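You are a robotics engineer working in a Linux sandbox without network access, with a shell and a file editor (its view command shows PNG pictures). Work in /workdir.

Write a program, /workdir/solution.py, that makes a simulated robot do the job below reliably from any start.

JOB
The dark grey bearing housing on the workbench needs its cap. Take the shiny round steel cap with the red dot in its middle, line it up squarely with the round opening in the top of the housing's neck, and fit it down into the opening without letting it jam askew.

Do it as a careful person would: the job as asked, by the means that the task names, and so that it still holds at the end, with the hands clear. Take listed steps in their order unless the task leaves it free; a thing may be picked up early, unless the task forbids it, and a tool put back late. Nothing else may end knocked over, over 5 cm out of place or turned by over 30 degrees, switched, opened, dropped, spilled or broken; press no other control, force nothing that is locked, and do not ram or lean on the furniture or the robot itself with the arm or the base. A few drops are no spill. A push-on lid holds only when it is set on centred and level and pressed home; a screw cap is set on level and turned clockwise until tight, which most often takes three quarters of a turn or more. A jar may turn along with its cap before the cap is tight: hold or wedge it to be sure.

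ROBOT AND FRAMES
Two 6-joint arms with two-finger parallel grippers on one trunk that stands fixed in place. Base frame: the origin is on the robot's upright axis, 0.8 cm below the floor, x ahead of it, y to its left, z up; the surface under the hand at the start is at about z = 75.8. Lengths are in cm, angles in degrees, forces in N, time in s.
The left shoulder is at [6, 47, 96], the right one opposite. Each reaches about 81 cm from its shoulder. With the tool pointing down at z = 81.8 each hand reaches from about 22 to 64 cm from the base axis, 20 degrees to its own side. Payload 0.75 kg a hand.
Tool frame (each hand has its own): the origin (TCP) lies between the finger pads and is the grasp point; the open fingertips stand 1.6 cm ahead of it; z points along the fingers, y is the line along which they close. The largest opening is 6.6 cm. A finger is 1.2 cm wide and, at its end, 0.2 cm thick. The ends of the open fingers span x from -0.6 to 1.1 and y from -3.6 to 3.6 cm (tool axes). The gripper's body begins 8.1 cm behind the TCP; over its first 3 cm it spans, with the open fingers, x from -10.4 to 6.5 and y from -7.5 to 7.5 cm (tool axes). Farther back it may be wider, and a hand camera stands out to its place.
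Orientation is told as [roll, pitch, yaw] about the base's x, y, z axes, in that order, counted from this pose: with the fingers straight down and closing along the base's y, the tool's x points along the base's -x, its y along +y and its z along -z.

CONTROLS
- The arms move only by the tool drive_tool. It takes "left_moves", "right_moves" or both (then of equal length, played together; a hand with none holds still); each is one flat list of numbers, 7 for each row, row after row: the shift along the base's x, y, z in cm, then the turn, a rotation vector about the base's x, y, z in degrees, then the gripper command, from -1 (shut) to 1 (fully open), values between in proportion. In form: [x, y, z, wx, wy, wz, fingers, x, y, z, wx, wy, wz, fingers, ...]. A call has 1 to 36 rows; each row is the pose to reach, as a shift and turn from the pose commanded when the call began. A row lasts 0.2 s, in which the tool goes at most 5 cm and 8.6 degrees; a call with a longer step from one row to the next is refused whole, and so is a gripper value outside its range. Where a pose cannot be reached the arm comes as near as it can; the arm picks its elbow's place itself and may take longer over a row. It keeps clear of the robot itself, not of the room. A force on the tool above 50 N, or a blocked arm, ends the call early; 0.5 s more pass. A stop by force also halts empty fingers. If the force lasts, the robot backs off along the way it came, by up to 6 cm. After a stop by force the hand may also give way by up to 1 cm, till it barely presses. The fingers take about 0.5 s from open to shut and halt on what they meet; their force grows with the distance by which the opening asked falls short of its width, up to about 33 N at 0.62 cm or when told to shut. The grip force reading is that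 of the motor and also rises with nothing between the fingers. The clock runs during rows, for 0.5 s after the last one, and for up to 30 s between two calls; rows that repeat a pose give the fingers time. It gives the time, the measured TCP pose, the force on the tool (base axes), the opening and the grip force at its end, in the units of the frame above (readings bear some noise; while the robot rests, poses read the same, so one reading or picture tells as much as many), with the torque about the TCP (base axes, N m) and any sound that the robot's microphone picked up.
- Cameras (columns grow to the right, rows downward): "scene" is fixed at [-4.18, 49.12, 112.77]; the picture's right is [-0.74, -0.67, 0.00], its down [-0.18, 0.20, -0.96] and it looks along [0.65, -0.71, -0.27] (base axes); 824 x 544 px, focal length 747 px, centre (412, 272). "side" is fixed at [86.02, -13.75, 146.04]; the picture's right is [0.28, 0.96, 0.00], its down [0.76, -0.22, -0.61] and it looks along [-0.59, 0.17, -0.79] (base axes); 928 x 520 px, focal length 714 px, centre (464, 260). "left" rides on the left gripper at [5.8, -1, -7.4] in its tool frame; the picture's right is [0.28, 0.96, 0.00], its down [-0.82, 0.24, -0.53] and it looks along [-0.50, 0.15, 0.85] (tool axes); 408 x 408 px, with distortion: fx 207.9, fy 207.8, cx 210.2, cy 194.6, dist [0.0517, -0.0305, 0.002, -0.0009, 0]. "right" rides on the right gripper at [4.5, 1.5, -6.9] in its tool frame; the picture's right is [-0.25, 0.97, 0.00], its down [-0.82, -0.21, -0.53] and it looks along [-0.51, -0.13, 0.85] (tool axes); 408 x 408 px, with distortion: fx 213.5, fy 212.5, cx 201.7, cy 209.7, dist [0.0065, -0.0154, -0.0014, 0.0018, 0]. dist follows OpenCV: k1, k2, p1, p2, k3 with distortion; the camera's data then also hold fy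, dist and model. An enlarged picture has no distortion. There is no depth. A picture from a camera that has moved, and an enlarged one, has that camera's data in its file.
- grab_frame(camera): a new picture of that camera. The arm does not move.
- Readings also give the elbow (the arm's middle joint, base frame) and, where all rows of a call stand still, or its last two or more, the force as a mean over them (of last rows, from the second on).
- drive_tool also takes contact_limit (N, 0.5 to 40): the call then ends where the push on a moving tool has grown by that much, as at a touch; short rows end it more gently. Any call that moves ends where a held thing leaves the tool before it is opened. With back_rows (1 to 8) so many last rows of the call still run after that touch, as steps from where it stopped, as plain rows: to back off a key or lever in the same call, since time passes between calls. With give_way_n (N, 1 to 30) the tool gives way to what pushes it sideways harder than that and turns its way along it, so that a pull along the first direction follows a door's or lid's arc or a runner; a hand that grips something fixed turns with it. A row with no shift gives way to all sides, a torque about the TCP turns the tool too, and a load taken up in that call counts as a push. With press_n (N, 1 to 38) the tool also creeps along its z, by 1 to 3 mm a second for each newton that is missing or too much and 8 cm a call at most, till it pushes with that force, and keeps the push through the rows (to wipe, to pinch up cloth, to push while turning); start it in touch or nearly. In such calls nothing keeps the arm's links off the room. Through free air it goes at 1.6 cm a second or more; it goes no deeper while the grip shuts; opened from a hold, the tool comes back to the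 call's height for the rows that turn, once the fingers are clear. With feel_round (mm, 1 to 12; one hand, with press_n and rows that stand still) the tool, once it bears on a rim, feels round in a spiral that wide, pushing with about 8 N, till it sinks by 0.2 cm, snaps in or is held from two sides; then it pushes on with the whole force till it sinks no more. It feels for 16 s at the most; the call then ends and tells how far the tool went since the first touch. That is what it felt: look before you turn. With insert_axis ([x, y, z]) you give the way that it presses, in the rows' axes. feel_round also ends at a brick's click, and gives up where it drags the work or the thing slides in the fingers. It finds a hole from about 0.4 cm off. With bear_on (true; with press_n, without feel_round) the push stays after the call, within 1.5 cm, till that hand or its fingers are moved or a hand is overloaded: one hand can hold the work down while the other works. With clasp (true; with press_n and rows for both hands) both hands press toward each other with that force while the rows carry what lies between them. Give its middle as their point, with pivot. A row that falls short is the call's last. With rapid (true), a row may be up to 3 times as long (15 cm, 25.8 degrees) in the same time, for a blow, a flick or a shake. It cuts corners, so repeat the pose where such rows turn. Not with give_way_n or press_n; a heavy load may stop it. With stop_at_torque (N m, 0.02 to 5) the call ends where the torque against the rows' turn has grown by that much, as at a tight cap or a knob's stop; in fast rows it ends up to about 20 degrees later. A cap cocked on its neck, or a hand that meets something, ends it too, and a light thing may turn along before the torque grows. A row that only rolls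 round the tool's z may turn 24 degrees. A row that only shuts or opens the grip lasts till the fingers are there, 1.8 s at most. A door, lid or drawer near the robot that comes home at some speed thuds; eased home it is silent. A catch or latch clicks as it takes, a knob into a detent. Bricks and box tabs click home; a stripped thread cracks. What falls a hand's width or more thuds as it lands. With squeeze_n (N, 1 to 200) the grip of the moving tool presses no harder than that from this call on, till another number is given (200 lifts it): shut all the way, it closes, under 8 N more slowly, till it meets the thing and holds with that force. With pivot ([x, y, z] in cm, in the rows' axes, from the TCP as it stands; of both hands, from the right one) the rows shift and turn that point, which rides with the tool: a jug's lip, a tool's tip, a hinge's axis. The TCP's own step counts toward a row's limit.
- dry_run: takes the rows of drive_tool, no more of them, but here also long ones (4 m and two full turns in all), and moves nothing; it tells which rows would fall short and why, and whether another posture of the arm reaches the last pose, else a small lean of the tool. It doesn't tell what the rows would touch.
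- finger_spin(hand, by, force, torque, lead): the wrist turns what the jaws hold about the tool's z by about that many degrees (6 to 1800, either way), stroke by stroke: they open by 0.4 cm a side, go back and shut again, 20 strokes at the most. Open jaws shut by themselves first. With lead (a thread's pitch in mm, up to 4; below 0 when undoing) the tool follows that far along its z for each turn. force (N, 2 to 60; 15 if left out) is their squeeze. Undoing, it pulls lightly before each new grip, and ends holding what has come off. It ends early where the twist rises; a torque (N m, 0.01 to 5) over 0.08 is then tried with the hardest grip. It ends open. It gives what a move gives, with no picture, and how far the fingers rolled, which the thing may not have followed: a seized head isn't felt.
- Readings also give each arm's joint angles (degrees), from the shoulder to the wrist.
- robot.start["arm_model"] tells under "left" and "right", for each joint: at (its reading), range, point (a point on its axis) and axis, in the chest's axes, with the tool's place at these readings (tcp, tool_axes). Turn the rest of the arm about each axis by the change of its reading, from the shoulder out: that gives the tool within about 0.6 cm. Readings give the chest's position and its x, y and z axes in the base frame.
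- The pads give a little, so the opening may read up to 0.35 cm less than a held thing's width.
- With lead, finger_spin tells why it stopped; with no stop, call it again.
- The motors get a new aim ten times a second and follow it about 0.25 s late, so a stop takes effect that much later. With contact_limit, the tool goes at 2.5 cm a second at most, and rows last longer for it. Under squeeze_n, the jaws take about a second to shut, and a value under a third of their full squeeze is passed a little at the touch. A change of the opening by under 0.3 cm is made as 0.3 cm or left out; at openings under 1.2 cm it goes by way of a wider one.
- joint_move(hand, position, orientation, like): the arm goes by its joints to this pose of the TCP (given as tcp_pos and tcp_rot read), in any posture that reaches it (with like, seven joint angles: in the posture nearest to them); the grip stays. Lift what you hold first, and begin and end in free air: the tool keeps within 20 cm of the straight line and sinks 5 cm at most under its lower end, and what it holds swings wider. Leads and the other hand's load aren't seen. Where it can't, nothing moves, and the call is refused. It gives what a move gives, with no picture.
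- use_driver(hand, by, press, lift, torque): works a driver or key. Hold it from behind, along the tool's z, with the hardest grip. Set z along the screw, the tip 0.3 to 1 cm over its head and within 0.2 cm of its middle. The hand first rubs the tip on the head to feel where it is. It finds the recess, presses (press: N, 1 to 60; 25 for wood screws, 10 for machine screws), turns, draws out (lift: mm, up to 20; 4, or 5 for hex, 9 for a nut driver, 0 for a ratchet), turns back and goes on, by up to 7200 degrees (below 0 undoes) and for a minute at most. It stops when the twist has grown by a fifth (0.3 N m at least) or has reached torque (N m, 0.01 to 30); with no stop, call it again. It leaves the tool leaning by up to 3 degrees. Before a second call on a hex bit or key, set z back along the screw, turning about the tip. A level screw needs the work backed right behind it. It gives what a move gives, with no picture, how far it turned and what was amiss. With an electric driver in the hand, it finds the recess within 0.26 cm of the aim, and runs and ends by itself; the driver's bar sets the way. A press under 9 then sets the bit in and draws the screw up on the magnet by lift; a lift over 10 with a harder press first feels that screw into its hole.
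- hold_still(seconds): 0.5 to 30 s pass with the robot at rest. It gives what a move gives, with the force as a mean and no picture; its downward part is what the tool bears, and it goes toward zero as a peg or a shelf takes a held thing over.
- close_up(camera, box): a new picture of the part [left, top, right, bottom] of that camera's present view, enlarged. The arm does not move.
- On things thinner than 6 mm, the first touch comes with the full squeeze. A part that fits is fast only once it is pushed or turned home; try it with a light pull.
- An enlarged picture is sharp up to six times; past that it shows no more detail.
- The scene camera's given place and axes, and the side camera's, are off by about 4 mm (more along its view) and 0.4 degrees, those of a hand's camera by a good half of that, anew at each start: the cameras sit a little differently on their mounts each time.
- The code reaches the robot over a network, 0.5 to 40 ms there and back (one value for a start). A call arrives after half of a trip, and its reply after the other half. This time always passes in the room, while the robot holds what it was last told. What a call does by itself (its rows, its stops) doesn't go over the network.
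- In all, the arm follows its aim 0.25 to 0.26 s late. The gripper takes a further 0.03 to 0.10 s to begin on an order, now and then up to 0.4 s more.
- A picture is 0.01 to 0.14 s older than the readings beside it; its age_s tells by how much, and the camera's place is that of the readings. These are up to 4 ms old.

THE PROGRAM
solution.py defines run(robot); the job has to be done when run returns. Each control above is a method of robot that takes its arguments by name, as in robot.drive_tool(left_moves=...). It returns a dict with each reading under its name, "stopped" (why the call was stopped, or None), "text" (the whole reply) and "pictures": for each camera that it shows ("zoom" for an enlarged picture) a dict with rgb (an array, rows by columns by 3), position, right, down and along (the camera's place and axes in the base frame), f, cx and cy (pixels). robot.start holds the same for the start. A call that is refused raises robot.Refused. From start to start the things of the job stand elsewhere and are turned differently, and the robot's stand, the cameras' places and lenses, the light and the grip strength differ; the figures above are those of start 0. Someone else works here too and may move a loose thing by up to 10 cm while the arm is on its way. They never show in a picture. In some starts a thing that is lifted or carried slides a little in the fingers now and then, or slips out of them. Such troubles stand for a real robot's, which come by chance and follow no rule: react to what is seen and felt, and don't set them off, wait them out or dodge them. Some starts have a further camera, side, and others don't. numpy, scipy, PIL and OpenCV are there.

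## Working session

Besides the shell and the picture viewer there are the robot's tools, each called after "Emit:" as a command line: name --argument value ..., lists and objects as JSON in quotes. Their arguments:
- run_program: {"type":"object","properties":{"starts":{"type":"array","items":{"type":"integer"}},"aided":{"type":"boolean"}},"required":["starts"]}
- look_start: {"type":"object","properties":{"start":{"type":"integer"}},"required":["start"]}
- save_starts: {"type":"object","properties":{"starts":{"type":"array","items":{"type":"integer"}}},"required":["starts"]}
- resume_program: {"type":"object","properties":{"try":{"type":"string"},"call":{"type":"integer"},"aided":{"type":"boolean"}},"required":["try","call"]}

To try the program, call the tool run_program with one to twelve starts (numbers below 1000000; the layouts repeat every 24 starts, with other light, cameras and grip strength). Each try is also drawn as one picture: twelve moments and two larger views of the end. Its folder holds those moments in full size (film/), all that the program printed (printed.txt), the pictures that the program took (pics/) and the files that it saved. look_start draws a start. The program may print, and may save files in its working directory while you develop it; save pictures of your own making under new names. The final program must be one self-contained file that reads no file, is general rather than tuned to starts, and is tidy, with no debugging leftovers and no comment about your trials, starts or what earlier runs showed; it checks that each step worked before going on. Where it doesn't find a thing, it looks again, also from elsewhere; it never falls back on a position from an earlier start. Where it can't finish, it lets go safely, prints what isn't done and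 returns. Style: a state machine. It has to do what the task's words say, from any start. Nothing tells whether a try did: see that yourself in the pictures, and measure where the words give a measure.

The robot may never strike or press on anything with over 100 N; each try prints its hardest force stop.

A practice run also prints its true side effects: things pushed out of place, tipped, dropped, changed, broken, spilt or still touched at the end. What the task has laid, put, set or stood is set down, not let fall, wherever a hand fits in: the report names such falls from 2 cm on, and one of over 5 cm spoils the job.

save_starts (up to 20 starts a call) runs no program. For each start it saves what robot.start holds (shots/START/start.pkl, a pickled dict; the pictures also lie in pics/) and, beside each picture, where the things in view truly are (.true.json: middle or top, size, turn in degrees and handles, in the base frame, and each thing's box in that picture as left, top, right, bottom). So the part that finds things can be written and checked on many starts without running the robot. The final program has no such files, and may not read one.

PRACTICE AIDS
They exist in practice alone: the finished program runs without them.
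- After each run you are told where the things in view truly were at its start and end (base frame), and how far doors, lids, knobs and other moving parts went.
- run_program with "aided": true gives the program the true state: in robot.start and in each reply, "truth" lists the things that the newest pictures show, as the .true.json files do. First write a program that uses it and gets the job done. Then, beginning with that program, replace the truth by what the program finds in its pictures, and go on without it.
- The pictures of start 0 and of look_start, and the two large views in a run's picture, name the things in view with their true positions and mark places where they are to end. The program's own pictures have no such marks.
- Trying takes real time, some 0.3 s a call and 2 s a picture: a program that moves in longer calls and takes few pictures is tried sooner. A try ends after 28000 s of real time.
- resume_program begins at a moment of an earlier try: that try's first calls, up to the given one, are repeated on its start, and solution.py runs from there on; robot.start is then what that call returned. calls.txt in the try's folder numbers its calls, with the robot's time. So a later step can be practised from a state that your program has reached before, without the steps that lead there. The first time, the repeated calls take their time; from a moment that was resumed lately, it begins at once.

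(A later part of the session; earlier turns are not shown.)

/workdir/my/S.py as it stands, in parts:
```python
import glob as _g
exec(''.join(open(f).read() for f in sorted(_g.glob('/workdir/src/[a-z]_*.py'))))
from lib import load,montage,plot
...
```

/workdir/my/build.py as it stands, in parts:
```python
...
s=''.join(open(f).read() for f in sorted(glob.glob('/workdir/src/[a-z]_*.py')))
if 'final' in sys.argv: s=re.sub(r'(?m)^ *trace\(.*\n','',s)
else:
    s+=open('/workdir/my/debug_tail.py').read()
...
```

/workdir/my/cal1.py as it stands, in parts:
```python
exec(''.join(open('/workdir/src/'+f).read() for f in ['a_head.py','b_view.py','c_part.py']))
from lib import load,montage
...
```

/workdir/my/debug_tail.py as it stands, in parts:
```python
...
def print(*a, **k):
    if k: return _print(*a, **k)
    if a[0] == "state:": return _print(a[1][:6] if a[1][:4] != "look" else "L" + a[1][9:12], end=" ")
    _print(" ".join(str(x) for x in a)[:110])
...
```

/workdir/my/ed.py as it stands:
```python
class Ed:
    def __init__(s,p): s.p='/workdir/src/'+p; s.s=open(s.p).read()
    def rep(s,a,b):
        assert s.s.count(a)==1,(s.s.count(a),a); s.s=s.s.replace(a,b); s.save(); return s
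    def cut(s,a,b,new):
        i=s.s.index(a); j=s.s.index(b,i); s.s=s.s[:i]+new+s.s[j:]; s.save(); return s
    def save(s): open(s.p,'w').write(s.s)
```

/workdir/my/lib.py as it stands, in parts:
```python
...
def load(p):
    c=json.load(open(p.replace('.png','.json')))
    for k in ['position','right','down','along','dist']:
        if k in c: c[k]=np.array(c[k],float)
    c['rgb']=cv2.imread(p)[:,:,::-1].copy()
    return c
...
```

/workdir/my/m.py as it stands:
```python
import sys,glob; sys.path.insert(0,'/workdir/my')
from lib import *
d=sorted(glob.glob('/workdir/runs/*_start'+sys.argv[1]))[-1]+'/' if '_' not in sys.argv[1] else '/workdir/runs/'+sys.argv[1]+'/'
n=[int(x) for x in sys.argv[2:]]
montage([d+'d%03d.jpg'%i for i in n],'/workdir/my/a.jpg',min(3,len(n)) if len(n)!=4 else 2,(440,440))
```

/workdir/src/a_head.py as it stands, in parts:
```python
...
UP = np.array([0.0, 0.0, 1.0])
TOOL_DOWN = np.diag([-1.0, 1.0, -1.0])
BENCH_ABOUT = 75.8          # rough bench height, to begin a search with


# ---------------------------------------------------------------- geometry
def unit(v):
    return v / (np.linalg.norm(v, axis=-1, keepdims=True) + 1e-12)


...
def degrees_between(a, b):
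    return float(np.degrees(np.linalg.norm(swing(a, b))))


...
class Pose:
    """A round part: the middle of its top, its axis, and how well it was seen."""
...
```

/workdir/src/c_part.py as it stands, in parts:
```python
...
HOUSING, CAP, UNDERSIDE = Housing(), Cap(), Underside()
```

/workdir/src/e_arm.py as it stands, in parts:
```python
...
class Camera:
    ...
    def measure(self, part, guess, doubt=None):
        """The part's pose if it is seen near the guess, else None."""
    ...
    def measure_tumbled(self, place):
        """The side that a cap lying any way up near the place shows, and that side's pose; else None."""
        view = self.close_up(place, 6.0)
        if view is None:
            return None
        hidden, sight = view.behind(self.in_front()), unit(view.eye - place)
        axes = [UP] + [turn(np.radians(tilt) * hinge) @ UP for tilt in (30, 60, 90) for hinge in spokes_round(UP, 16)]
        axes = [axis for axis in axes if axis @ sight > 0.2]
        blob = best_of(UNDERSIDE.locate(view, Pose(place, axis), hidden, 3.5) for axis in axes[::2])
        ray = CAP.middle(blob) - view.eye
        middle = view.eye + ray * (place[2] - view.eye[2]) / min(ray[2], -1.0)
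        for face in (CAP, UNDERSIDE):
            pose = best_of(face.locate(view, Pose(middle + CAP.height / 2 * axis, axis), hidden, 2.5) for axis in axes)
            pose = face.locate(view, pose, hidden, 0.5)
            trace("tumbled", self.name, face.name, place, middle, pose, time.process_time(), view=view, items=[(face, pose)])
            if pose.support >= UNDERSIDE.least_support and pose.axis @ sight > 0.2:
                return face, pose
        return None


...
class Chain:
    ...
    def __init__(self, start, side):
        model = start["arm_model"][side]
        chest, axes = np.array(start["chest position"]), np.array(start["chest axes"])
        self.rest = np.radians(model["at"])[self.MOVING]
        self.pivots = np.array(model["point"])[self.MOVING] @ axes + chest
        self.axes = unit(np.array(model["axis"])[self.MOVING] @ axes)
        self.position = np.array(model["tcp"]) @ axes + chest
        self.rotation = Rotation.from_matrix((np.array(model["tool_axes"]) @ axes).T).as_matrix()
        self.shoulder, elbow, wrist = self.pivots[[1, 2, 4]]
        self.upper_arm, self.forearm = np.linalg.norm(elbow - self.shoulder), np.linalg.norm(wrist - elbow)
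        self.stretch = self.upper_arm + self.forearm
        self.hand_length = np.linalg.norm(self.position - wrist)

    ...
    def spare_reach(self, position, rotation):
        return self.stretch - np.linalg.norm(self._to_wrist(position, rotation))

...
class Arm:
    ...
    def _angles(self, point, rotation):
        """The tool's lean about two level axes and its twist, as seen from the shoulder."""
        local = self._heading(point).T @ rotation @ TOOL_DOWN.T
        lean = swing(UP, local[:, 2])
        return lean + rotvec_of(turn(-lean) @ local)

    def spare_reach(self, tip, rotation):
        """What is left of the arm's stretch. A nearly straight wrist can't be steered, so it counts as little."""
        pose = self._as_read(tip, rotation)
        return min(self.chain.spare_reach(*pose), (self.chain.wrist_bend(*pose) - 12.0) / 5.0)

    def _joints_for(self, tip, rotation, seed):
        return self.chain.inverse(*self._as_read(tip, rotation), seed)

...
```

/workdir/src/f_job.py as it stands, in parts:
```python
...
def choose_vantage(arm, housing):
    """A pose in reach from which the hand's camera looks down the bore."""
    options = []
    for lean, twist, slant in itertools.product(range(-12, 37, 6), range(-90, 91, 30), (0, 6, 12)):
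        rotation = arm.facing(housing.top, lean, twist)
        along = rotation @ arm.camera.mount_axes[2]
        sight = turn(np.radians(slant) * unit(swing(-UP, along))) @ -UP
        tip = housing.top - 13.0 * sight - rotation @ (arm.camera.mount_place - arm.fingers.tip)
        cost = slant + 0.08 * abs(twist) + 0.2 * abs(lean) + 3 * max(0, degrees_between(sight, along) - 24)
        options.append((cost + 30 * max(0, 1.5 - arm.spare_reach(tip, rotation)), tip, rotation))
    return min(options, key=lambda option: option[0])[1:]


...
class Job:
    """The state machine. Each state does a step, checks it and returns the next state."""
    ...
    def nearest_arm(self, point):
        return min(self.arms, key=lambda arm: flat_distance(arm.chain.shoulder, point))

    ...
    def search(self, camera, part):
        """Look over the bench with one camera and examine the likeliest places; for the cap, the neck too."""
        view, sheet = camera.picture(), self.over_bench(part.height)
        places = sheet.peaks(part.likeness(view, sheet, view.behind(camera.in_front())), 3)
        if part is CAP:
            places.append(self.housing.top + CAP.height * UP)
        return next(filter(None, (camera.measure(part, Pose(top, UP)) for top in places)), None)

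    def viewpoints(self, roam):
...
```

```bash
cd /workdir && python3 my/m.py 056_start141 58 59 60; ls runs/056_start141/*.pkl; ls runs/*/bore*.pkl | wc -l; sed -n 160,170p runs/056_start141/log.txt | cut -c1-200
```

```text
runs/056_start141/bore60.pkl
88
94.9 measure right cap P([47.11  1.37 82.19] [ 0.011 -0.015  1.   ] s0.25) #57
94.9 STATE inspect 
96.4 move right [47.46  1.49 84.82] [0.05 0.05 0.1 ] [ 0.14 -0.12  0.02] -3.26 
101.4 move right [ 30.02 -29.13 100.01] [0.31 0.14 1.58] [ 0.97 -1.82 -0.32] -0.39 
106.4 move left [51.52 -1.6  88.3 ] [-0.67 -0.07 -1.95] [ 1.14  1.42 -0.08] -2.70 
106.4 near housing 7.00 P([47.13  1.82 82.11] [0.027 0.064 0.998] s0.63) #58
106.4 near housing 4.20 P([47.13  1.82 82.11] [0.028 0.063 0.998] s0.63) #59
106.4 BORE P([47.28  2.16 77.85] [0. 0. 1.] s0.00) None #60
106.4 SAVE None 
106.4 STATE search_bench 
112.8 move left [ 30.02  29.15 100.01] [ 0.41 -0.16  1.22] [-1.13 -1.43 -0.3 ] -0.10 
```

View /workdir/my/a.jpg

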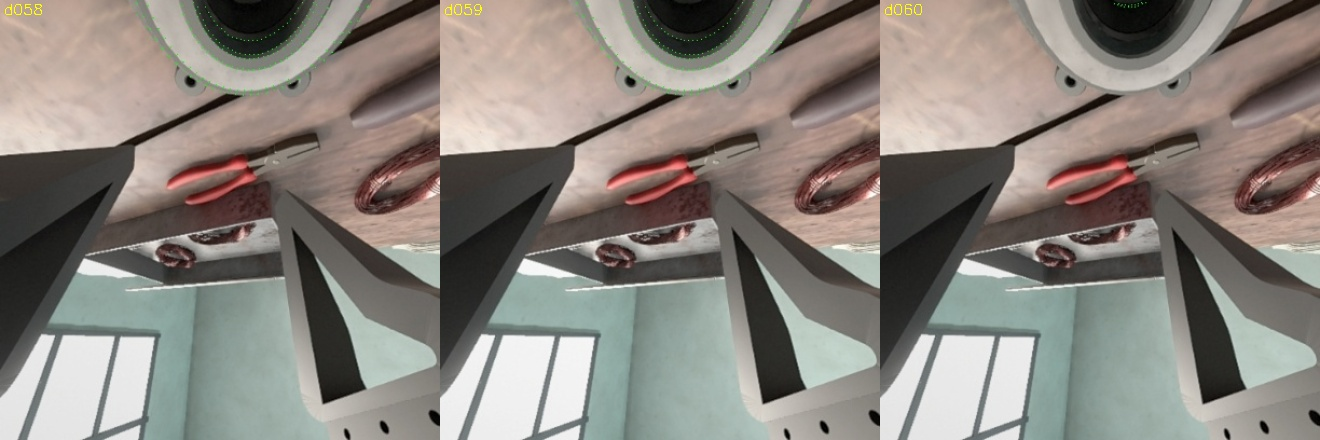

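```bash
cd /workdir && ls shots | head -30 | tr '\n' ' '; cat > my/t_vant.py <<'E'
import sys,pickle,os,glob,re
os.chdir('/tmp')
src=''.join(open(f).read() for f in sorted(glob.glob('/workdir/src/[a-z]_*.py')))
exec(re.sub(r'(?m)^ *trace\(.*\n','',src))
np.set_printoptions(precision=1,suppress=True,linewidth=200)
class R: pass
r=R(); r.start=pickle.load(open('/workdir/shots/%s/start.pkl'%sys.argv[1],'rb'))
print(r.start['arm_model']['left']['range'], r.start['arm_model']['right']['range'])
j=Job(r)
for x,y in [(33,9),(40,17),(44,5),(47,2),(49,4),(51,10),(52,3),(54,6),(56,10)]:
    h=Pose(np.array([x,y,82.3]),UP)
    a=j.nearest_arm(h.top)
    tip,rot=choose_vantage(a,h)
    eye=tip+rot@(a.camera.mount_place-a.fingers.tip)
    s=unit(h.top-eye)
    print(x,y,a.side,'tip',tip,'ang',np.degrees(a._angles(tip,rot)),'slant %.0f off %.0f spare %.1f'%(degrees_between(s,-UP),degrees_between(s,rot@a.camera.mount_axes[2]),a.spare_reach(tip,rot)), np.degrees(a._joints_for(tip,rot,a.joints_read)))
E
python3 my/t_vant.py 1
```

```text
0 1 10 101 102 103 105 106 107 108 11 110 118 12 127 13 14 15 16 17 18 19 2 20 21 22 23 24 25 26 [[-175.0, 175.0], [-104.0, 70.0], [0.0, 0.0], [2.0, 178.0], [-175.0, 175.0], [-105.0, 126.0], [-175.0, 175.0]] [[-175.0, 175.0], [-104.0, 70.0], [0.0, 0.0], [2.0, 178.0], [-175.0, 175.0], [-105.0, 126.0], [-175.0, 175.0]]
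33 9 left tip [34.8  8.1 85.8] ang [ 0.2 12.  -1.1] slant 6 off 21 spare 6.3 [53.7 40.9 64.  -0.2 87.2 -0.9]
40 17 left tip [41.9 16.5 85.8] ang [ 0.2 12.  -1.1] slant 6 off 21 spare 7.6 [40.5 38.1 69.1 -0.2 84.9 -1. ]
44 5 left tip [43.3  3.2 85.8] ang [ 12.    0.4 -88.3] slant 6 off 21 spare 1.7 [ 54.3  54.6  38.2 -12.   88.7 -83.1]
47 2 left tip [48.4  5.  85.9] ang [-12.    0.6  87.1] slant 0 off 27 spare -0.5 [40.1 58.8 29.9 12.  92.9 82.8]
49 4 left tip [50.2  7.1 85.9] ang [-12.    0.6  87.1] slant 0 off 27 spare -0.5 [37.4 58.8 29.8 12.  92.9 82.8]
51 10 left tip [51.4 11.9 85.8] ang [-12.    0.4  88.3] slant 6 off 21 spare 1.8 [32.9 54.1 39.1 12.  88.2 83. ]
52 3 left tip [57.2 -0.7 91. ] ang [ -0.5 -36.   -0.8] slant 12 off 62 spare 1.8 [42.8 52.4 39.1  0.7 52.5 -1.2]
54 6 left tip [59.4  2.6 91. ] ang [ -0.5 -36.   -0.8] slant 12 off 62 spare 2.3 [39.6 50.5 42.9  0.7 50.7 -1.2]
56 10 left tip [61.3  7.2 90.1] ang [ -0.4 -30.   -0.8] slant 12 off 56 spare 1.7 [35.6 52.4 38.5  0.5 59.1 -1.1]
```

```bash
cd /workdir/my && python3 - <<'E'
from ed import Ed
e=Ed('f_job.py')
e.rep("range(-12, 37, 6), range(-90, 91, 30), (0, 6, 12))","range(-12, 37, 6), range(-150, 151, 30), (0, 6, 12))")
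E
cd /workdir; sed -i 's/(56,10)\]/(56,10),(58,2),(60,0),(30,0),(30,20)]/' my/t_vant.py; for s in 1 2 127 118; do python3 my/t_vant.py $s | tail -n +2; done
```

```text
33 9 left tip [34.8  8.1 85.8] ang [ 0.2 12.  -1.1] slant 6 off 21 spare 6.3 [53.7 40.9 64.  -0.2 87.2 -0.9]
40 17 left tip [41.9 16.5 85.8] ang [ 0.2 12.  -1.1] slant 6 off 21 spare 7.6 [40.5 38.1 69.1 -0.2 84.9 -1. ]
44 5 left tip [43.3  3.2 85.8] ang [ 12.    0.4 -88.3] slant 6 off 21 spare 1.7 [ 54.3  54.6  38.2 -12.   88.7 -83.1]
47 2 left tip [46.7  3.9 85.8] ang [-10.5  -5.8 119. ] slant 6 off 21 spare 2.4 [ 42.4  51.7  43.7  11.1  79.7 113.2]
49 4 left tip [48.6  5.9 85.8] ang [-10.5  -5.8 119. ] slant 6 off 21 spare 2.5 [ 39.8  51.5  44.2  11.1  79.5 113.1]
51 10 left tip [51.4 11.9 85.8] ang [-12.    0.4  88.3] slant 6 off 21 spare 1.8 [32.9 54.1 39.1 12.  88.2 83. ]
52 3 left tip [50.6  4.4 85.8] ang [ -6.  -10.4 149.9] slant 6 off 21 spare 1.9 [ 41.2  53.6  40.    6.6  76.2 146.5]
54 6 left tip [52.6  7.3 85.8] ang [ -6.  -10.4 149.9] slant 6 off 21 spare 2.4 [ 38.   51.7  43.7   6.7  74.5 146.2]
56 10 left tip [54.2  9.3 85.8] ang [   6.3  -10.2 -148.4] slant 6 off 21 spare 2.4 [ 40.5  51.8  43.6  -6.9  74.7 215.2]
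58 2 left tip [55.8  4.4 85.9] ang [ -6.1 -10.4 149.7] slant 0 off 27 spare -1.9 [ 38.2  57.4  32.6   6.6  79.9 146.7]
60 0 left tip [57.8  2.4 85.9] ang [ -6.1 -10.4 149.7] slant 0 off 27 spare -4.6 [ 38.3  55.   37.2   6.6  77.7 146.4]
30 0 left tip [32.  -0.2 85.8] ang [-5.7 10.6 28.2] slant 6 off 21 spare 1.4 [59.  55.6 36.1  5.3 99.1 26.3]
30 20 left tip [31.8 19.3 85.8] ang [ 0.3 12.  -1.4] slant 6 off 21 spare 12.1 [47.2 21.4 97.9 -0.2 72.8 -1.1]
33 9 left tip [36.1  7.5 85.4] ang [ 0.4 12.  -1.9] slant 0 off 26 spare 5.0 [52.8 44.6 58.2 -0.4 89.2 -1.8]
40 17 left tip [43.4 16.3 85.4] ang [ 0.4 12.  -2. ] slant 0 off 26 spare 6.3 [39.6 41.6 63.8 -0.4 86.6 -1.8]
44 5 left tip [45.1  8.3 85.4] ang [-12.    0.7  86.9] slant 0 off 26 spare 4.1 [39.7 47.1 53.6 12.1 81.3 79.7]
47 2 left tip [46.3  5.4 85.4] ang [-10.6  -5.7 118.3] slant 0 off 26 spare 3.8 [ 41.5  47.8  52.2  11.4  75.3 111.3]
49 4 left tip [48.1  7.3 85.4] ang [-10.6  -5.7 118.3] slant 0 off 26 spare 3.9 [ 38.9  47.6  52.6  11.4  75.2 111.3]
51 10 left tip [51.6 13.4 85.4] ang [-12.    0.6  87. ] slant 0 off 26 spare 2.5 [31.5 51.9 44.5 12.  85.5 80.9]
52 3 left tip [49.5  5.4 85.4] ang [ -6.  -10.4 150. ] slant 0 off 26 spare 3.6 [ 41.2  48.5  50.9   6.8  70.5 145.7]
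54 6 left tip [52.9  9.3 85.4] ang [-10.6  -5.7 118.3] slant 0 off 26 spare 1.6 [ 34.6  55.3  37.9  11.1  82.  112.9]
56 10 left tip [54.7 13.2 85.4] ang [-10.6  -5.7 118.3] slant 0 off 26 spare 2.5 [ 30.5  51.8  44.6  11.2  78.9 112.2]
58 2 left tip [55.4  4.3 85.4] ang [ -6.  -10.4 150. ] slant 0 off 26 spare -1.4 [ 38.5  58.4  31.8   6.5  79.6 147. ]
60 0 right tip [57.7 -2.  85.6] ang [   6.   -10.4 -150. ] slant 0 off 25 spare -4.7 [ 38.9  55.   37.4   6.5  77.5 147. ]
30 0 right tip [32.1  1.6 85.8] ang [-0.1  6.   1.2] slant 6 off 25 spare 1.9 [61.6 53.1 39.7 -0.1 93.2 -1.4]
30 20 left tip [33.3 18.9 85.4] ang [ 0.5 12.  -2.5] slant 0 off 26 spare 12.3 [46.2 24.3 94.4 -0.5 73.4 -2.1]
33 9 left tip [34.2  7.5 85.9] ang [ 0.  12.  -0.1] slant 6 off 21 spare 6.1 [54.2 41.8 63.  -0.1 87.3 -0.5]
40 17 left tip [41.5 15.8 85.9] ang [ 0.  12.  -0.1] slant 6 off 21 spare 7.3 [41.  39.  68.1 -0.1 84.9 -0.5]
44 5 left tip [42.7  3.6 85.9] ang [ 12.    0.4 -88.1] slant 6 off 21 spare 2.1 [ 54.7  53.   41.8 -12.   86.7 -82.4]
47 2 left tip [47.5  3.9 85.9] ang [-10.5  -5.7 118.5] slant 6 off 21 spare 2.2 [ 41.9  52.9  42.1  11.1  80.2 112.8]
49 4 left tip [47.2  3.4 85.9] ang [  10.6   -5.7 -118.4] slant 6 off 21 spare 1.5 [  51.    55.5   37.1  -11.1   82.6 -113. ]
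51 10 left tip [49.3  9.2 85.9] ang [  10.6   -5.7 -118.3] slant 6 off 21 spare 4.0 [  45.7   47.    53.3  -11.4   75.1 -111.2]
52 3 left tip [50.1  3.3 85.9] ang [   6.2  -10.3 -149. ] slant 6 off 21 spare 1.5 [ 47.4  55.4  37.1  -6.8  77.4 214.6]
54 6 left tip [52.1  6.2 85.9] ang [   6.2  -10.3 -149. ] slant 6 off 21 spare 2.1 [ 44.2  53.3  41.2  -6.9  75.5 214.8]
56 10 left tip [54.1 10.1 85.9] ang [   6.2  -10.3 -149. ] slant 6 off 21 spare 3.0 [ 40.3  50.2  47.2  -7.   72.7 215.3]
58 2 left tip [56.5  4.9 85.9] ang [ -6.2 -10.3 149. ] slant 0 off 27 spare -1.8 [ 37.6  57.8  32.4   6.7  79.7 146.1]
60 0 left tip [58.5  2.9 85.9] ang [ -6.2 -10.3 149. ] slant 0 off 27 spare -4.6 [ 37.8  55.4  37.1   6.7  77.5 145.9]
30 0 left tip [30.6 -1.4 86. ] ang [-0.   6.   0.2] slant 12 off 21 spare 2.5 [62.8 51.4 43.9 -0.  90.8 -0.2]
30 20 left tip [31.4 18.7 85.9] ang [ 0.  12.  -0.2] slant 6 off 21 spare 12.1 [47.8 22.2 97.3 -0.1 72.6 -0.5]
33 9 left tip [34.2  7.5 85.5] ang [ 0.  12.  -0.1] slant 6 off 23 spare 6.4 [54.4 41.3 64.3 -0.1 86.5 -0.3]
40 17 left tip [41.5 15.9 85.5] ang [ 0.  12.  -0.2] slant 6 off 23 spare 7.6 [41.2 38.5 69.4 -0.1 84.2 -0.3]
44 5 left tip [42.7  3.6 85.5] ang [ 12.    0.4 -88.1] slant 6 off 23 spare 2.4 [ 54.4  52.5  43.2 -12.   85.8 -82.4]
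47 2 left tip [45.2  1.5 85.5] ang [  10.6   -5.7 -118.4] slant 6 off 23 spare 1.5 [  53.4   55.8   36.8  -11.1   82.5 -113.3]
49 4 left tip [47.2  3.4 85.5] ang [  10.6   -5.7 -118.4] slant 6 off 23 spare 1.6 [  50.7   55.5   37.4  -11.1   82.2 -113.3]
51 10 left tip [49.3  9.2 85.5] ang [  10.6   -5.7 -118.3] slant 6 off 23 spare 4.1 [  45.4   47.1   53.5  -11.4   74.7 -111.5]
52 3 left tip [51.4  4.8 85.5] ang [ -6.1 -10.3 149.2] slant 6 off 23 spare 1.7 [ 40.7  55.1  38.1   6.7  76.7 146. ]
54 6 left tip [52.1  6.2 85.5] ang [   6.2  -10.3 -149. ] slant 6 off 23 spare 1.9 [ 44.   54.1  40.1  -6.8  75.8 214.5]
56 10 left tip [54.1 10.1 85.5] ang [   6.2  -10.3 -149. ] slant 6 off 23 spare 2.8 [ 40.   50.9  46.4  -6.9  72.8 215. ]
58 2 left tip [56.4  4.7 85.6] ang [ -6.2 -10.3 149.1] slant 0 off 29 spare -2.1 [ 37.8  57.7  33.    6.7  79.2 146.2]
60 0 right tip [58.3 -2.  85.9] ang [   6.1  -10.4 -149.7] slant 0 off 27 spare -4.9 [ 38.3  55.1  37.6   6.6  77.2 146.4]
30 0 right tip [31.3  0.2 85.9] ang [  5.8  10.5 -28.8] slant 6 off 21 spare 1.7 [59.2 54.9 38.2  5.4 97.8 26.5]
30 20 left tip [31.3 18.7 85.5] ang [ 0.  12.  -0.2] slant 6 off 23 spare 12.0 [48.1 21.9 98.2 -0.1 71.9 -0.3]
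```

```bash
cd /workdir && python3 - <<'E'
import glob,re,numpy as np
S=[];Z=[];Zall=[]
for f in sorted(glob.glob('runs/0[45]*/log.txt')):
    L=open(f).read().splitlines(); last=None; st=None
    for l in L:
        if 'STATE' in l: st=l.split()[2]
        m=re.match(r'\S+ move \w+ \[([^\]]*)\] \[([^\]]*)\]',l)
        if m:
            last=np.array(m[2].split(),float); Zall.append((last[2],st,f[5:-8],l[:70]))
        m=re.search(r' BORE .* s([\d.]+)\)',l)
        if m: S.append((float(m[1]),f[5:-8])); Z.append(last)
Z=np.array(Z); print(len(S)); print(sorted(S)[:45]); print(np.percentile(Z[:,2],[0,5,50,95,100]), np.percentile(np.hypot(Z[:,0],Z[:,1]),[50,95,100]))
for z in sorted(Zall)[:14]: print(z)
E
```

```text
83
[(0.0, '056_start141'), (0.12, '055_start50'), (0.14, '055_start50'), (0.15, '055_start50'), (0.15, '055_start50'), (0.17, '047_start127'), (0.17, '053_start125'), (0.17, '053_start32'), (0.18, '052_start125'), (0.18, '052_start42'), (0.19, '050_start127'), (0.19, '054_start38'), (0.21, '054_start32'), (0.22, '053_start42'), (0.23, '054_start40'), (0.25, '054_start43'), (0.26, '054_start40'), (0.28, '055_start57'), (0.29, '055_start49'), (0.3, '054_start40'), (0.3, '054_start40'), (0.49, '051_start125'), (0.52, '044_start1'), (0.69, '041_start19'), (0.69, '043_start19'), (0.7, '054_start32'), (0.71, '054_start43'), (0.73, '040_start10'), (0.73, '042_start10'), (0.75, '055_start48'), (0.77, '042_start10'), (0.77, '045_start43'), (0.79, '045_start32'), (0.8, '053_start32'), (0.82, '056_start142'), (0.84, '045_start35'), (0.84, '055_start49'), (0.85, '045_start34'), (0.85, '046_start40'), (0.85, '047_start133'), (0.86, '050_start127'), (0.86, '055_start53'), (0.86, '056_start140'), (0.87, '045_start38'), (0.87, '045_start39')]
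[-2.06  -1.648 -0.11   0.371  0.9  ] [0.21095023 0.94102808 1.95243438]
(np.float64(-2.61), 'inspect', '052_start32', '312.0 move right [ 80.97 -15.53  89.09] [-11.15  -4.45  -2.61] [-0.82 ')
(np.float64(-2.49), 'set_down', '046_start120', '326.2 move left [44.19  2.11 87.06] [-0.16  0.23 -2.49] [1.57 1.25 0.3')
(np.float64(-2.46), 'set_down', '046_start120', '284.2 move left [44.42  1.54 87.06] [-0.28  0.47 -2.46] [1.88 1.65 0.1')
(np.float64(-2.42), 'inspect', '052_start32', '235.1 move right [ 81.03 -15.14  89.47] [-11.46  -4.65  -2.42] [-0.37 ')
(np.float64(-2.31), 'approach', '047_start120', '33.8 move left [56.59  0.26 87.06] [-0.68  0.25 -2.31] [ 1.69  1.43 -0')
(np.float64(-2.18), 'approach', '050_start127', '133.4 move left [44.75 -4.3  86.9 ] [-0.18  0.73 -2.18] [1.52 0.54 0.2')
(np.float64(-2.18), 'approach', '056_start147', '47.1 move left [42.75 -2.68 85.41] [-0.34  0.39 -2.18] [1.71 1.39 0.39')
(np.float64(-2.06), 'inspect', '045_start33', '113.5 move left [44.58  6.41 86.71] [-0.5   0.04 -2.06] [1.7  0.29 0.3')
(np.float64(-1.95), 'inspect', '056_start141', '106.4 move left [51.52 -1.6  88.3 ] [-0.67 -0.07 -1.95] [ 1.14  1.42 -')
(np.float64(-1.89), 'inspect', '055_start57', '66.9 move left [44.46  6.02 87.29] [-0.61  0.26 -1.89] [ 2.38 -0.05  0')
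(np.float64(-1.87), 'approach', '047_start131', '115.9 move left [30.44 -3.56 87.01] [-0.16  0.39 -1.87] [1.57 0.43 0.3')
(np.float64(-1.84), 'set_down', '046_start120', '136.9 move left [45.19  0.64 87.06] [-0.16  0.23 -1.84] [1.35 1.04 0.0')
(np.float64(-1.82), 'approach', '054_start43', '228.3 move left [37.26 -3.28 86.63] [-0.45  0.28 -1.82] [1.01 0.79 0.0')
(np.float64(-1.8), 'approach', '047_start128', '52.4 move left [32.06 -2.46 85.53] [-0.4   0.59 -1.8 ] [1.6  0.39 0.11')
```

```bash
cd /workdir && grep -nE "STATE|housing" runs/052_start32/log.txt | cut -c1-140 | awk -F'[: ]' '$2>190 && $2<330' | head -40; python3 - <<'E'
import glob,re,numpy as np
S=[]
for f in sorted(glob.glob('/workdir/runs/0[45]*/log.txt')):
    H=None
    for l in open(f):
        m=re.search(r'measure (\w+) housing P\(\[([^\]]*)\] \[([^\]]*)\] s([\d.]+)',l)
        if m:
            p=np.array(m[2].split(),float); a=np.array(m[3].split(),float); s=float(m[4])
            if H is None and s>0.36: H=p
            S.append((m[1],H is not None and np.linalg.norm((p-H)[:2])<3,s,f[14:-8],p,a))
for cam in ('side','scene','left','right'):
    T=sorted([s[2] for s in S if s[0]==cam and s[1]]); F=sorted([s[2] for s in S if s[0]==cam and not s[1]])
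    print(cam,len(T),T[:12],'| false',len(F),F[-8:])
E
```

```text
273:194.9 measure left housing P([42.98  7.74 80.43] [-0.052 -0.007  0.999] s0.34) #190
274:194.9 STATE survey 
275:194.9 measure side housing P([36.91 -2.01 80.81] [-0.031 -0.032  0.999] s0.18) #191
276:194.9 measure side housing P([ 55.64 -27.84  85.95] [-0.007 -0.066  0.998] s0.14) #192
277:194.9 measure scene housing P([43.46  7.3  81.99] [-0.     0.009  1.   ] s0.83) #193
294:194.9 STATE inspect 
297:206.2 measure left housing P([42.99  7.72 80.46] [-0.049 -0.007  0.999] s0.34) #210
298:206.2 STATE survey 
299:206.2 measure side housing P([ 55.35 -30.43  82.51] [-0.037 -0.085  0.996] s0.13) #211
300:206.2 measure side housing P([37.45 -1.52 82.29] [ 0.009 -0.032  0.999] s0.17) #212
301:206.2 measure scene housing P([43.46  7.3  81.99] [-0.     0.009  1.   ] s0.83) #213
318:206.2 STATE inspect 
321:217.2 measure left housing P([42.96  7.75 80.44] [-0.051 -0.006  0.999] s0.34) #230
322:217.2 STATE survey 
323:217.2 measure side housing P([ 75.33 -17.34  81.01] [-0.028  0.017  0.999] s0.45) #231
338:217.2 STATE inspect 
341:235.1 measure right housing P([ 70.84 -20.62  81.73] [-0.002 -0.015  1.   ] s0.29) #246
342:235.1 STATE survey 
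343:235.1 measure side housing P([43.32  7.98 82.16] [0.    0.004 1.   ] s0.79) #247
357:235.1 STATE inspect 
360:251.6 measure left housing P([42.88  7.83 80.49] [-0.051 -0.007  0.999] s0.34) #261
361:251.6 STATE survey 
362:251.6 measure side housing P([37.1  -1.88 81.23] [-0.079  0.014  0.997] s0.17) #262
363:251.6 measure side housing P([ 55.41 -29.79  83.36] [-0.016 -0.055  0.998] s0.14) #263
364:251.6 measure scene housing P([43.46  7.3  81.99] [0.    0.009 1.   ] s0.83) #264
381:251.6 STATE inspect 
384:263.0 measure left housing P([43.03  7.75 80.46] [-0.051 -0.006  0.999] s0.35) #281
385:263.0 STATE survey 
386:263.0 measure side housing P([ 55.47 -29.9   83.07] [-0.026 -0.074  0.997] s0.14) #282
387:263.0 measure side housing P([ 69.68 -31.9   83.52] [ 0.034 -0.032  0.999] s0.22) #283
388:263.0 measure scene housing P([43.46  7.3  81.99] [-0.     0.009  1.   ] s0.83) #284
405:263.0 STATE inspect 
407:273.2 measure left housing P([42.99  7.75 80.48] [-0.051 -0.006  0.999] s0.34) #301
408:273.2 STATE survey 
409:273.2 measure side housing P([36.85 -2.1  80.62] [-0.061  0.009  0.998] s0.18) #302
410:273.2 measure side housing P([ 55.39 -30.28  82.53] [-0.013 -0.03   0.999] s0.14) #303
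411:273.2 measure scene housing P([43.46  7.3  81.99] [-0.     0.009  1.   ] s0.83) #304
428:273.2 STATE inspect 
431:284.2 measure left housing P([43.01  7.74 80.43] [-0.049 -0.004  0.999] s0.34) #321
432:284.2 STATE survey 
side 272 [0.18, 0.24, 0.29, 0.33, 0.38, 0.39, 0.45, 0.47, 0.49, 0.49, 0.51, 0.53] | false 31 [0.18, 0.18, 0.22, 0.22, 0.22, 0.24, 0.45, 0.47]
scene 86 [0.53, 0.64, 0.64, 0.79, 0.8, 0.8, 0.8, 0.8, 0.81, 0.81, 0.81, 0.81] | false 3 [0.19, 0.27, 0.31]
left 70 [0.27, 0.34, 0.34, 0.34, 0.34, 0.34, 0.34, 0.34, 0.34, 0.34, 0.34, 0.34] | false 3 [0.2, 0.21, 0.26]
right 0 [] | false 3 [0.11, 0.22, 0.29]
```

```bash
cd /workdir && python3 - <<'E'
import glob,re,numpy as np
for part in ('cap','housing'):
  S=[]
  for f in sorted(glob.glob('/workdir/runs/0[45]*/log.txt')):
    if f[14:17] in ('051','052','053','054'): continue
    st=None
    for l in open(f):
        if 'STATE' in l: st=l.split()[2]
        m=re.search(r'measure (\w+) %s P\(\[([^\]]*)\] \[([^\]]*)\] s([\d.]+)\) (#\d+)'%part,l)
        if m and st=='survey': S.append((float(m[4]),m[1],f[14:-8],m[2],m[5]))
  print(part,np.histogram([s[0] for s in S],np.arange(0,1.01,.1))[0])
  for s in sorted(S):
    if .38<s[0]<.66: print('  ',s)
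E
```

```text
cap [21 74 83 19  6  0  2  2 59 16]
   (0.39, 'left', '055_start48', '50.92 10.01 78.65', '#80')
   (0.39, 'side', '055_start51', '66.65 31.28 73.98', '#61')
   (0.4, 'left', '045_start41', '49.28  7.88 78.76', '#45')
   (0.41, 'right', '045_start33', '43.9   4.07 78.4 ', '#55')
   (0.41, 'scene', '042_start10', '64.06 23.17 79.81', '#12')
   (0.43, 'right', '045_start33', '43.85  4.04 78.5 ', '#57')
   (0.47, 'left', '047_start130', '41.51 22.54 78.04', '#30')
   (0.49, 'left', '047_start132', '48.28 13.4  77.93', '#59')
   (0.63, 'left', '047_start132', '48.29 13.4  77.89', '#60')
housing [ 0  0  0  0  1  0  2 31 58  0]
   (0.47, 'side', '042_start10', '41.33 22.32 82.6 ', '#6')
   (0.62, 'side', '055_start48', '51.49  9.71 83.14', '#30')
   (0.64, 'side', '046_start40', '33.18  5.75 83.13', '#1')
```

```bash
cd /workdir/my && python3 - <<'E'
from ed import Ed
e=Ed('f_job.py')
e.rep("housing.top - 13.0 * sight","housing.top - 14.0 * sight")
e.rep("""        return next(filter(None, (camera.measure(part, Pose(top, UP)) for top in places)), None)
""","""        poses = (camera.measure(part, Pose(top, UP)) for top in places)
        return next((pose for pose in poses if pose and pose.support >= SURE_SUPPORT), None)
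""")
Ed('a_head.py').rep("""BENCH_ABOUT = 75.8          # rough bench height, to begin a search with
""","""BENCH_ABOUT = 75.8      # rough bench height, to begin a search with
SURE_SUPPORT = 0.6      # share of a part's edges that must be seen when its place isn't known yet
""")
Ed('e_arm.py').rep("pose.support >= UNDERSIDE.least_support and","pose.support >= SURE_SUPPORT and")
E
cat > x_moved.py <<'E'


_carry = Job.carry; _appr = Job.approach; _done = set()
def _shift(self, key):
    if key in _done: return
    _done.add(key)
    rng = np.random.default_rng(int(abs(self.robot.start["left_tcp_pos"][0]) * 1000) + len(key))
    a = rng.uniform(0, 6.28); d = rng.uniform(3, 10) * np.array([np.cos(a), np.sin(a), 0])
    self.housing = Pose(self.housing.top + d, self.housing.axis, self.housing.support); print("SHIFT", d)
def carry(self):
    _shift(self, "carry"); return _carry(self)
def approach(self):
    _shift(self, "approach"); return _appr(self)
Job.carry = carry; Job.approach = approach
Job.MOST_STEPS = 50
E
cd /workdir; python3 my/build.py x_moved.py
```

```text
1507 lines
```

Emit:
run_program --starts '[141,143,145,149,139]' --aided true

```text
start 141: the program ran to its end; ended at 190 s after 176 calls; force stops 0; side effects: none; picture: runs/057_start141/film.png
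truly, at the start (base frame, cm): steel cap middle [47.4, -19.7, 75.0], turned 88.0 degrees; bearing housing bore top [47.2, 1.8, 75.9], turned 91.0 degrees; bearing housing middle [47.2, 1.8, 78.0], turned 91.0 degrees; steel hammer middle [58.5, 18.7, 75.8], turned 97.0 degrees; long screwdriver middle [51.1, -46.2, 75.4], turned 93.0 degrees; combination pliers middle [60.7, -6.7, 75.1], turned 90.0 degrees; combination pliers handle middle [62.5, -6.6, 75.1], turned to 0.0 degrees (shut 0.0, open 32.0); tied copper hank middle [71.9, -15.4, 75.8], turned 96.0 degrees; bent washer's raised half middle [67.1, 19.4, 74.6], turned to 0.0 degrees (shut 0.0, open 30.0); bent washer middle [67.1, 20.8, 74.6], turned 91.0 degrees; copper scrap tray middle [76.2, -23.1, 77.1], turned 86.0 degrees; tied copper hank middle [71.8, 9.7, 75.5], turned 138.0 degrees
truly, at the end (base frame, cm): steel cap middle [47.2, 1.8, 76.6], turned 136.0 degrees; bearing housing bore top [47.2, 1.8, 75.9], turned 91.0 degrees; steel hammer middle [58.5, 18.7, 75.8], turned 97.0 degrees; bearing housing middle [47.2, 1.8, 78.0], turned 91.0 degrees; long screwdriver middle [51.1, -46.2, 75.4], turned 93.0 degrees
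truly, parts that move: combination pliers handle turns from 0 (shut) to 32 (open) degrees: 0 at the start, 0 to 0 on the way, 0 at the end; bent washer's raised half turns from 0 (shut) to 30 (open) degrees: 0 at the start, 0 to 0 on the way, 0 at the end
survey plan approa SHIFT [ 2.96 -6.99  0.  ]
Lcap survey plan approa grasp carry SHIFT [3.71 4.85 0.  ]
change set_do plan choose approa grasp set_do plan approa grasp carry line_u insert releas inspec Done: the cap lies level at the bottom of the bore.

start 143: the program ran to its end; ended at 146 s after 121 calls; force stops 0; side effects: none; picture: runs/057_start143/film.png
truly, at the start (base frame, cm): steel cap middle [51.1, -15.5, 76.1], turned 95.0 degrees; bearing housing middle [49.1, 4.1, 79.1], turned 89.0 degrees; combination pliers middle [61.9, -1.6, 76.3], turned 96.0 degrees; steel hammer middle [51.6, 26.4, 77.1], turned 106.0 degrees; combination pliers handle middle [63.7, -1.2, 76.3], turned to 0.0 degrees (shut 0.0, open 32.0)
truly, at the end (base frame, cm): steel cap middle [49.1, 4.2, 77.7], turned 130.0 degrees; bearing housing bore top [49.1, 4.1, 77.1], turned 89.0 degrees; steel hammer middle [51.6, 26.4, 77.1], turned 106.0 degrees; bearing housing middle [49.1, 4.1, 79.1], turned 89.0 degrees
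truly, parts that move: combination pliers handle turns from 0 (shut) to 32 (open) degrees: 0 at the start, 0 to 0 on the way, 0 at the end; bent washer's raised half turns from 0 (shut) to 30 (open) degrees: 0 at the start, 0 to 0 on the way, 0 at the end
survey plan choose approa SHIFT [5.73 5.9  0.  ]
Lcap survey plan choose approa grasp set_do plan approa grasp carry SHIFT [4.61 2.14 0.  ]
line_u insert releas inspec Done: the cap lies level at the bottom of the bore.

start 145: the program ran to its end; ended at 86 s after 75 calls; force stops 0; side effects: none; picture: runs/057_start145/film.png
truly, at the start (base frame, cm): steel cap middle [43.4, -13.4, 76.4], turned 90.0 degrees; bearing housing bore top [41.3, 5.9, 77.3], turned 88.0 degrees; bearing housing middle [41.3, 5.9, 79.4], turned 88.0 degrees; combination pliers middle [53.7, -0.8, 76.5], turned 94.0 degrees; combination pliers handle middle [55.5, -0.6, 76.5], turned to 0.0 degrees (shut 0.0, open 32.0); bent washer's raised half middle [55.3, 27.5, 76.0], turned to 0.0 degrees (shut 0.0, open 30.0); bent washer middle [55.1, 28.9, 76.0], turned 100.0 degrees; tied copper hank middle [66.1, -7.4, 77.2], turned 103.0 degrees; steel hammer middle [47.5, 34.5, 77.2], turned 53.0 degrees
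truly, at the end (base frame, cm): steel cap middle [41.3, 5.8, 78.0], turned 83.0 degrees; bearing housing bore top [41.3, 5.9, 77.3], turned 88.0 degrees; bearing housing middle [41.3, 5.9, 79.4], turned 88.0 degrees; steel hammer middle [47.5, 34.5, 77.2], turned 53.0 degrees; bent washer middle [55.1, 28.9, 76.0], turned 100.0 degrees; bent washer's raised half middle [55.3, 27.5, 76.0], turned to 0.0 degrees (shut 0.0, open 30.0); long screwdriver middle [56.1, -37.9, 76.7], turned 93.0 degrees; combination pliers middle [53.7, -0.8, 76.5], turned 94.0 degrees
truly, parts that move: combination pliers handle turns from 0 (shut) to 32 (open) degrees: 0 at the start, 0 to 0 on the way, 0 at the end; bent washer's raised half turns from 0 (shut) to 30 (open) degrees: 0 at the start, 0 to 0 on the way, 0 at the end
survey plan approa SHIFT [3.13 6.14 0.  ]
Lcap survey plan approa grasp carry SHIFT [-3.3  -1.39  0.  ]
line_u insert releas inspec Done: the cap lies level at the bottom of the bore.

start 149: the program ran to its end; ended at 214 s after 262 calls; force stops 0; side effects: none; picture: runs/057_start149/film.png
truly, at the start (base frame, cm): steel cap middle [38.1, -8.9, 76.1], turned 96.0 degrees; bearing housing bore top [33.9, 11.4, 77.1], turned 88.0 degrees; bearing housing middle [33.9, 11.4, 79.1], turned 88.0 degrees; combination pliers middle [45.2, 2.1, 76.3], turned 88.0 degrees; combination pliers handle middle [47.0, 2.1, 76.3], turned to 0.0 degrees (shut 0.0, open 32.0); long screwdriver middle [44.7, -33.6, 76.5], turned 109.0 degrees; tied copper hank middle [58.8, -2.3, 76.9], turned 104.0 degrees; copper scrap tray middle [63.9, -8.6, 78.4], turned 94.0 degrees; bent washer's raised half middle [51.3, 28.8, 75.8], turned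 to 0.0 degrees (shut 0.0, open 30.0); bent washer middle [52.2, 29.8, 75.8], turned 48.0 degrees; scrap scale tare button middle [57.0, -42.5, 77.5], slid to -0.0 (shut 0.0, open 0.2); tied copper hank middle [68.1, -16.0, 76.9], turned 169.0 degrees; tied copper hank middle [61.2, 17.5, 76.6], turned 148.0 degrees; steel hammer middle [36.9, 34.5, 77.0], turned 70.0 degrees; scrap scale middle [67.2, -41.3, 76.4], turned -116.0 degrees
truly, at the end (base frame, cm): steel cap middle [33.8, 11.6, 77.7], turned 103.0 degrees; bearing housing bore top [33.8, 11.6, 77.1], turned 88.0 degrees; bearing housing middle [33.8, 11.6, 79.1], turned 88.0 degrees; steel hammer middle [36.9, 34.5, 77.0], turned 70.0 degrees; long screwdriver middle [44.7, -33.6, 76.5], turned 109.0 degrees; bent washer's raised half middle [51.3, 28.8, 75.8], turned to 0.0 degrees (shut 0.0, open 30.0); bent washer middle [52.2, 29.8, 75.8], turned 48.0 degrees; scrap scale tare button middle [57.0, -42.5, 77.5], slid to -0.0 (shut 0.0, open 0.2); combination pliers middle [45.2, 2.1, 76.3], turned 88.0 degrees; combination pliers handle middle [47.0, 2.1, 76.3], turned to 0.0 degrees (shut 0.0, open 32.0); tied copper hank middle [61.2, 17.5, 76.6], turned 148.0 degrees
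truly, parts that move: combination pliers handle turns from 0 (shut) to 32 (open) degrees: 0 at the start, 0 to 0 on the way, 0 at the end; bent washer's raised half turns from 0 (shut) to 30 (open) degrees: 0 at the start, 0 to 0 on the way, 0 at the end; scrap scale tare button slides from 0 (shut) to 2 (open) mm: -0 at the start, -0 to -0 on the way, -0 at the end
survey plan approa SHIFT [ 5.81 -1.75  0.  ]
grasp carry SHIFT [3.27 3.3  0.  ]
line_u insert recove carry line_u insert releas inspec Done: the cap lies level at the bottom of the bore.

start 139: the program ran to its end; ended at 172 s after 155 calls; force stops 0; side effects: none; picture: runs/057_start139/film.png
truly, at the start (base frame, cm): steel cap middle [52.4, -3.2, 76.2], turned 89.0 degrees; bearing housing middle [51.1, 16.8, 79.2], turned 93.0 degrees
truly, at the end (base frame, cm): steel cap middle [50.8, 16.7, 77.8], turned 135.0 degrees; bearing housing bore top [50.8, 16.7, 77.2], turned 93.0 degrees; bearing housing middle [50.8, 16.7, 79.2], turned 93.0 degrees; steel hammer middle [61.1, 37.5, 77.2], turned 84.0 degrees
truly, parts that move: combination pliers handle turns from 0 (shut) to 32 (open) degrees: 0 at the start, 0 to 0 on the way, 0 at the end; bent washer's raised half turns from 0 (shut) to 30 (open) degrees: 0 at the start, 0 to 0 on the way, 0 at the end; scrap scale tare button slides from 0 (shut) to 2 (open) mm: -0 at the start, -0 to -0 on the way, -0 at the end
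survey plan choose approa SHIFT [0.9  5.07 0.  ]
Lcap survey plan choose approa grasp set_do plan approa grasp carry SHIFT [6.72 1.94 0.  ]
line_u insert releas inspec press_ inspec Done: the cap lies level at the bottom of the bore.
```

```bash
cd /workdir && sed -n 1,32p runs/057_start145/log.txt | cut -c1-150; echo; grep -E "STATE|INS|BORE|RESULT|PUSH" runs/057_start139/log.txt | tail -28 | cut -c1-150
```

```text
0.0 STATE survey 
0.0 measure side housing P([41.18  5.94 82.93] [ 0.001 -0.002  1.   ] s0.78) #1
0.0 measure side cap P([ 43.26 -13.36  76.86] [0.    0.002 1.   ] s0.82) #2
0.0 STATE plan 
0.0 plan (0 18) (43.80 0.00) 
6.7 move left [ 30.01  29.15 100.  ] [0.06 0.15 0.52] [-0.64 -0.02  0.16] -0.18 
6.7 STATE approach 
11.3 move right [ 43.26 -13.36  86.43] [-0.21 -0.31 -0.68] [0.06 1.13 0.24] -1.77 
11.3 measure side housing P([41.18  5.93 82.92] [ 0.    -0.002  1.   ] s0.74) #3
11.3 measure right cap P([ 43.49 -13.4   77.27] [0.003 0.005 1.   ] s0.83) #4
11.3 map 0.04 -0.04 #5
11.3 grasp right (18 0) [0.08 0.01 1.37] 0.86 
15.1 move right [ 43.51 -13.35  80.41] [-0.34  0.12  0.23] [0.46 0.25 0.45] -1.59 
15.1 measure right cap P([ 44.   -15.36  78.22] [ 0.179 -0.027  0.983] s0.15) #6
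15.1 STATE look_for_cap 
17.0 move right [ 43.18 -13.22  86.42] [ 0.02  0.02 -0.21] [-0.18  0.2   0.03] -1.84 
17.0 STATE survey 
17.0 measure side housing P([41.18  5.94 82.93] [ 0.001 -0.002  1.   ] s0.76) #7
17.0 measure side cap P([62.17  1.01 81.66] [ 0.003 -0.026  1.   ] s0.14) #8
17.0 measure side cap P([40.82  8.13 83.95] [ 0.008 -0.117  0.993] s0.25) #9
17.0 measure side cap P([ 69.64 -14.81  81.35] [0.061 0.014 0.998] s0.26) #10
17.0 measure side cap P([40.75  8.44 84.94] [ 0.004 -0.009  1.   ] s0.24) #11
17.0 measure scene cap P([40.17 -5.71 77.01] [-0.008 -0.002  1.   ] s0.91) #12
17.0 STATE plan 
17.0 plan (0 18) (38.94 1.80) 
17.0 STATE approach 
22.9 move right [40.17 -5.71 86.43] [ 0.24 -0.27 -0.21] [-0.53 -0.81 -1.17] -2.06 
22.9 measure side housing P([41.18  5.95 82.93] [ 0.    -0.003  1.   ] s0.77) #13
22.9 measure right cap P([40.12 -5.15 77.29] [0.001 0.001 1.   ] s0.81) #14
22.9 map 0.04 -0.04 #15
22.9 grasp right (18 15) [0.08 0.01 1.37] 0.86 
27.1 move right [40.13 -5.13 80.43] [-0.16  0.26  0.  ] [0.41 0.57 0.72] -2.10 

77.0 STATE grasp 
83.1 STATE carry 
89.5 STATE line_up 
93.6 STATE insert 
93.6 INS off 0.68 gap 1.20 tilt 0.14 depth 0.60 False 
96.9 INS off 0.07 gap 0.43 tilt 0.84 depth 0.60 False 
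98.4 INS off 0.11 gap 0.18 tilt 1.00 depth 0.59 False 
103.1 INS off 0.12 gap 0.25 tilt 0.55 depth 0.48 False 
106.1 INS off 0.04 gap 0.24 tilt 0.65 depth 0.48 False 
108.4 INS off 0.08 gap -0.15 tilt 1.28 depth 0.47 False 
110.0 INS off 0.09 gap -0.23 tilt 1.41 depth 0.46 False 
111.5 INS off 0.02 gap -0.39 tilt 1.35 depth 0.44 False 
113.1 INS off 0.09 gap -0.60 tilt 1.65 depth 0.46 False 
113.1 STATE release 
118.0 STATE inspect 
123.3 BORE P([51.12 16.87 79.34] [-0.198 -0.572  0.796] s0.72) | z78.9 t38 H[51.1, 16.9] fz-2.5 lag0.0 #55
123.3 RESULT -3.52 37.27 
123.3 STATE press_flat 
133.9 PUSH [2.64 0.47 2.99] | z78.9 t38 H[51.1, 16.9] fz-2.7 lag0.1 
137.6 PUSH [2.77 0.02 0.44] | z78.9 t38 H[51.1, 16.9] fz5.2 lag-0.1 
140.6 PUSH [ 2.55  0.14 -2.07] | z78.9 t38 H[51.1, 16.9] fz4.5 lag0.0 
141.7 PUSH [ 3.11  0.01 -2.5 ] | z78.9 t38 H[51.1, 16.9] fz3.2 lag0.0 
148.6 PUSH [ 3.33 -0.04 -3.27] 4.18 | z77.8 t0 H[51.1, 16.8] fz4.5 lag0.3 
150.2 PUSH [ 3.34  0.15 -3.5 ] 3.7 | z77.8 t0 H[51.0, 16.7] fz1.9 lag0.1 
151.8 PUSH [ 3.4   0.14 -3.51] 3.49 | z77.8 t0 H[51.0, 16.7] fz4.0 lag0.1 
154.9 STATE inspect 
161.0 BORE P([50.89 17.   78.44] [-0.002 -0.017  1.   ] s0.88) | z77.8 t0 H[50.8, 16.7] fz-0.9 lag0.0 #62
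161.0 RESULT -4.42 0.98 
```

```bash
cd /workdir && python3 - <<'E'
import glob,re
n=0
for f in sorted(glob.glob('/workdir/runs/0[2345]*/log.txt')):
    L=open(f).read().splitlines(); last=None; rel=False; prev=None
    for l in L:
        if ' INS ' in l: last=l
        if 'STATE release' in l: rel=True; n+=1
        m=re.search(r'RESULT (\S+) (\S+)',l)
        if m and rel:
            rel=False
            try: t=float(m[2])
            except: continue
            if t>10: print(f[14:-8],last,'->',m[0])
print(n)
E
sed -n '/113.1 INS/,/118.0 STATE/p' runs/057_start139/log.txt | cut -c1-200; grep -n -B6 "113.1 INS" runs/057_start139/log.txt | cut -c1-220
```

```text
057_start139 113.1 INS off 0.09 gap -0.60 tilt 1.65 depth 0.46 False  -> RESULT -3.52 37.27
56
113.1 INS off 0.09 gap -0.60 tilt 1.65 depth 0.46 False 
113.1 STATE release 
118.0 move left [51.25 17.31 86.47] [ 0.02 -0.05 -0.08] [-0.14 -0.04 -0.02] -2.22 
118.0 measure left cap P([50.06 17.32 82.46] [-0.003 -0.106  0.994] s0.32) #52
118.0 STATE inspect 
140-111.5 held P([51.48 17.1  83.77] [ 0.01  -0.018  1.   ] s0.76) P([-0.31  0.02 -0.32] [-0.166  0.    -0.986] s0.76) 3.82 #48
141-111.5 bore P([51.48 17.1  82.96] [-0.004  0.001  1.   ] s0.71) #49
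142-111.5 INS off 0.02 gap -0.39 tilt 1.35 depth 0.44 False 
143-113.1   sink [51.17 17.18 83.18] -0.17 
144-113.1 held P([51.4  17.13 83.57] [ 0.018 -0.018  1.   ] s0.76) P([-0.3   0.02 -0.33] [-0.169  0.002 -0.986] s0.76) 3.82 #50
145-113.1 bore P([51.46 17.11 82.97] [-0.004  0.001  1.   ] s0.73) #51
146:113.1 INS off 0.09 gap -0.60 tilt 1.65 depth 0.46 False 
```

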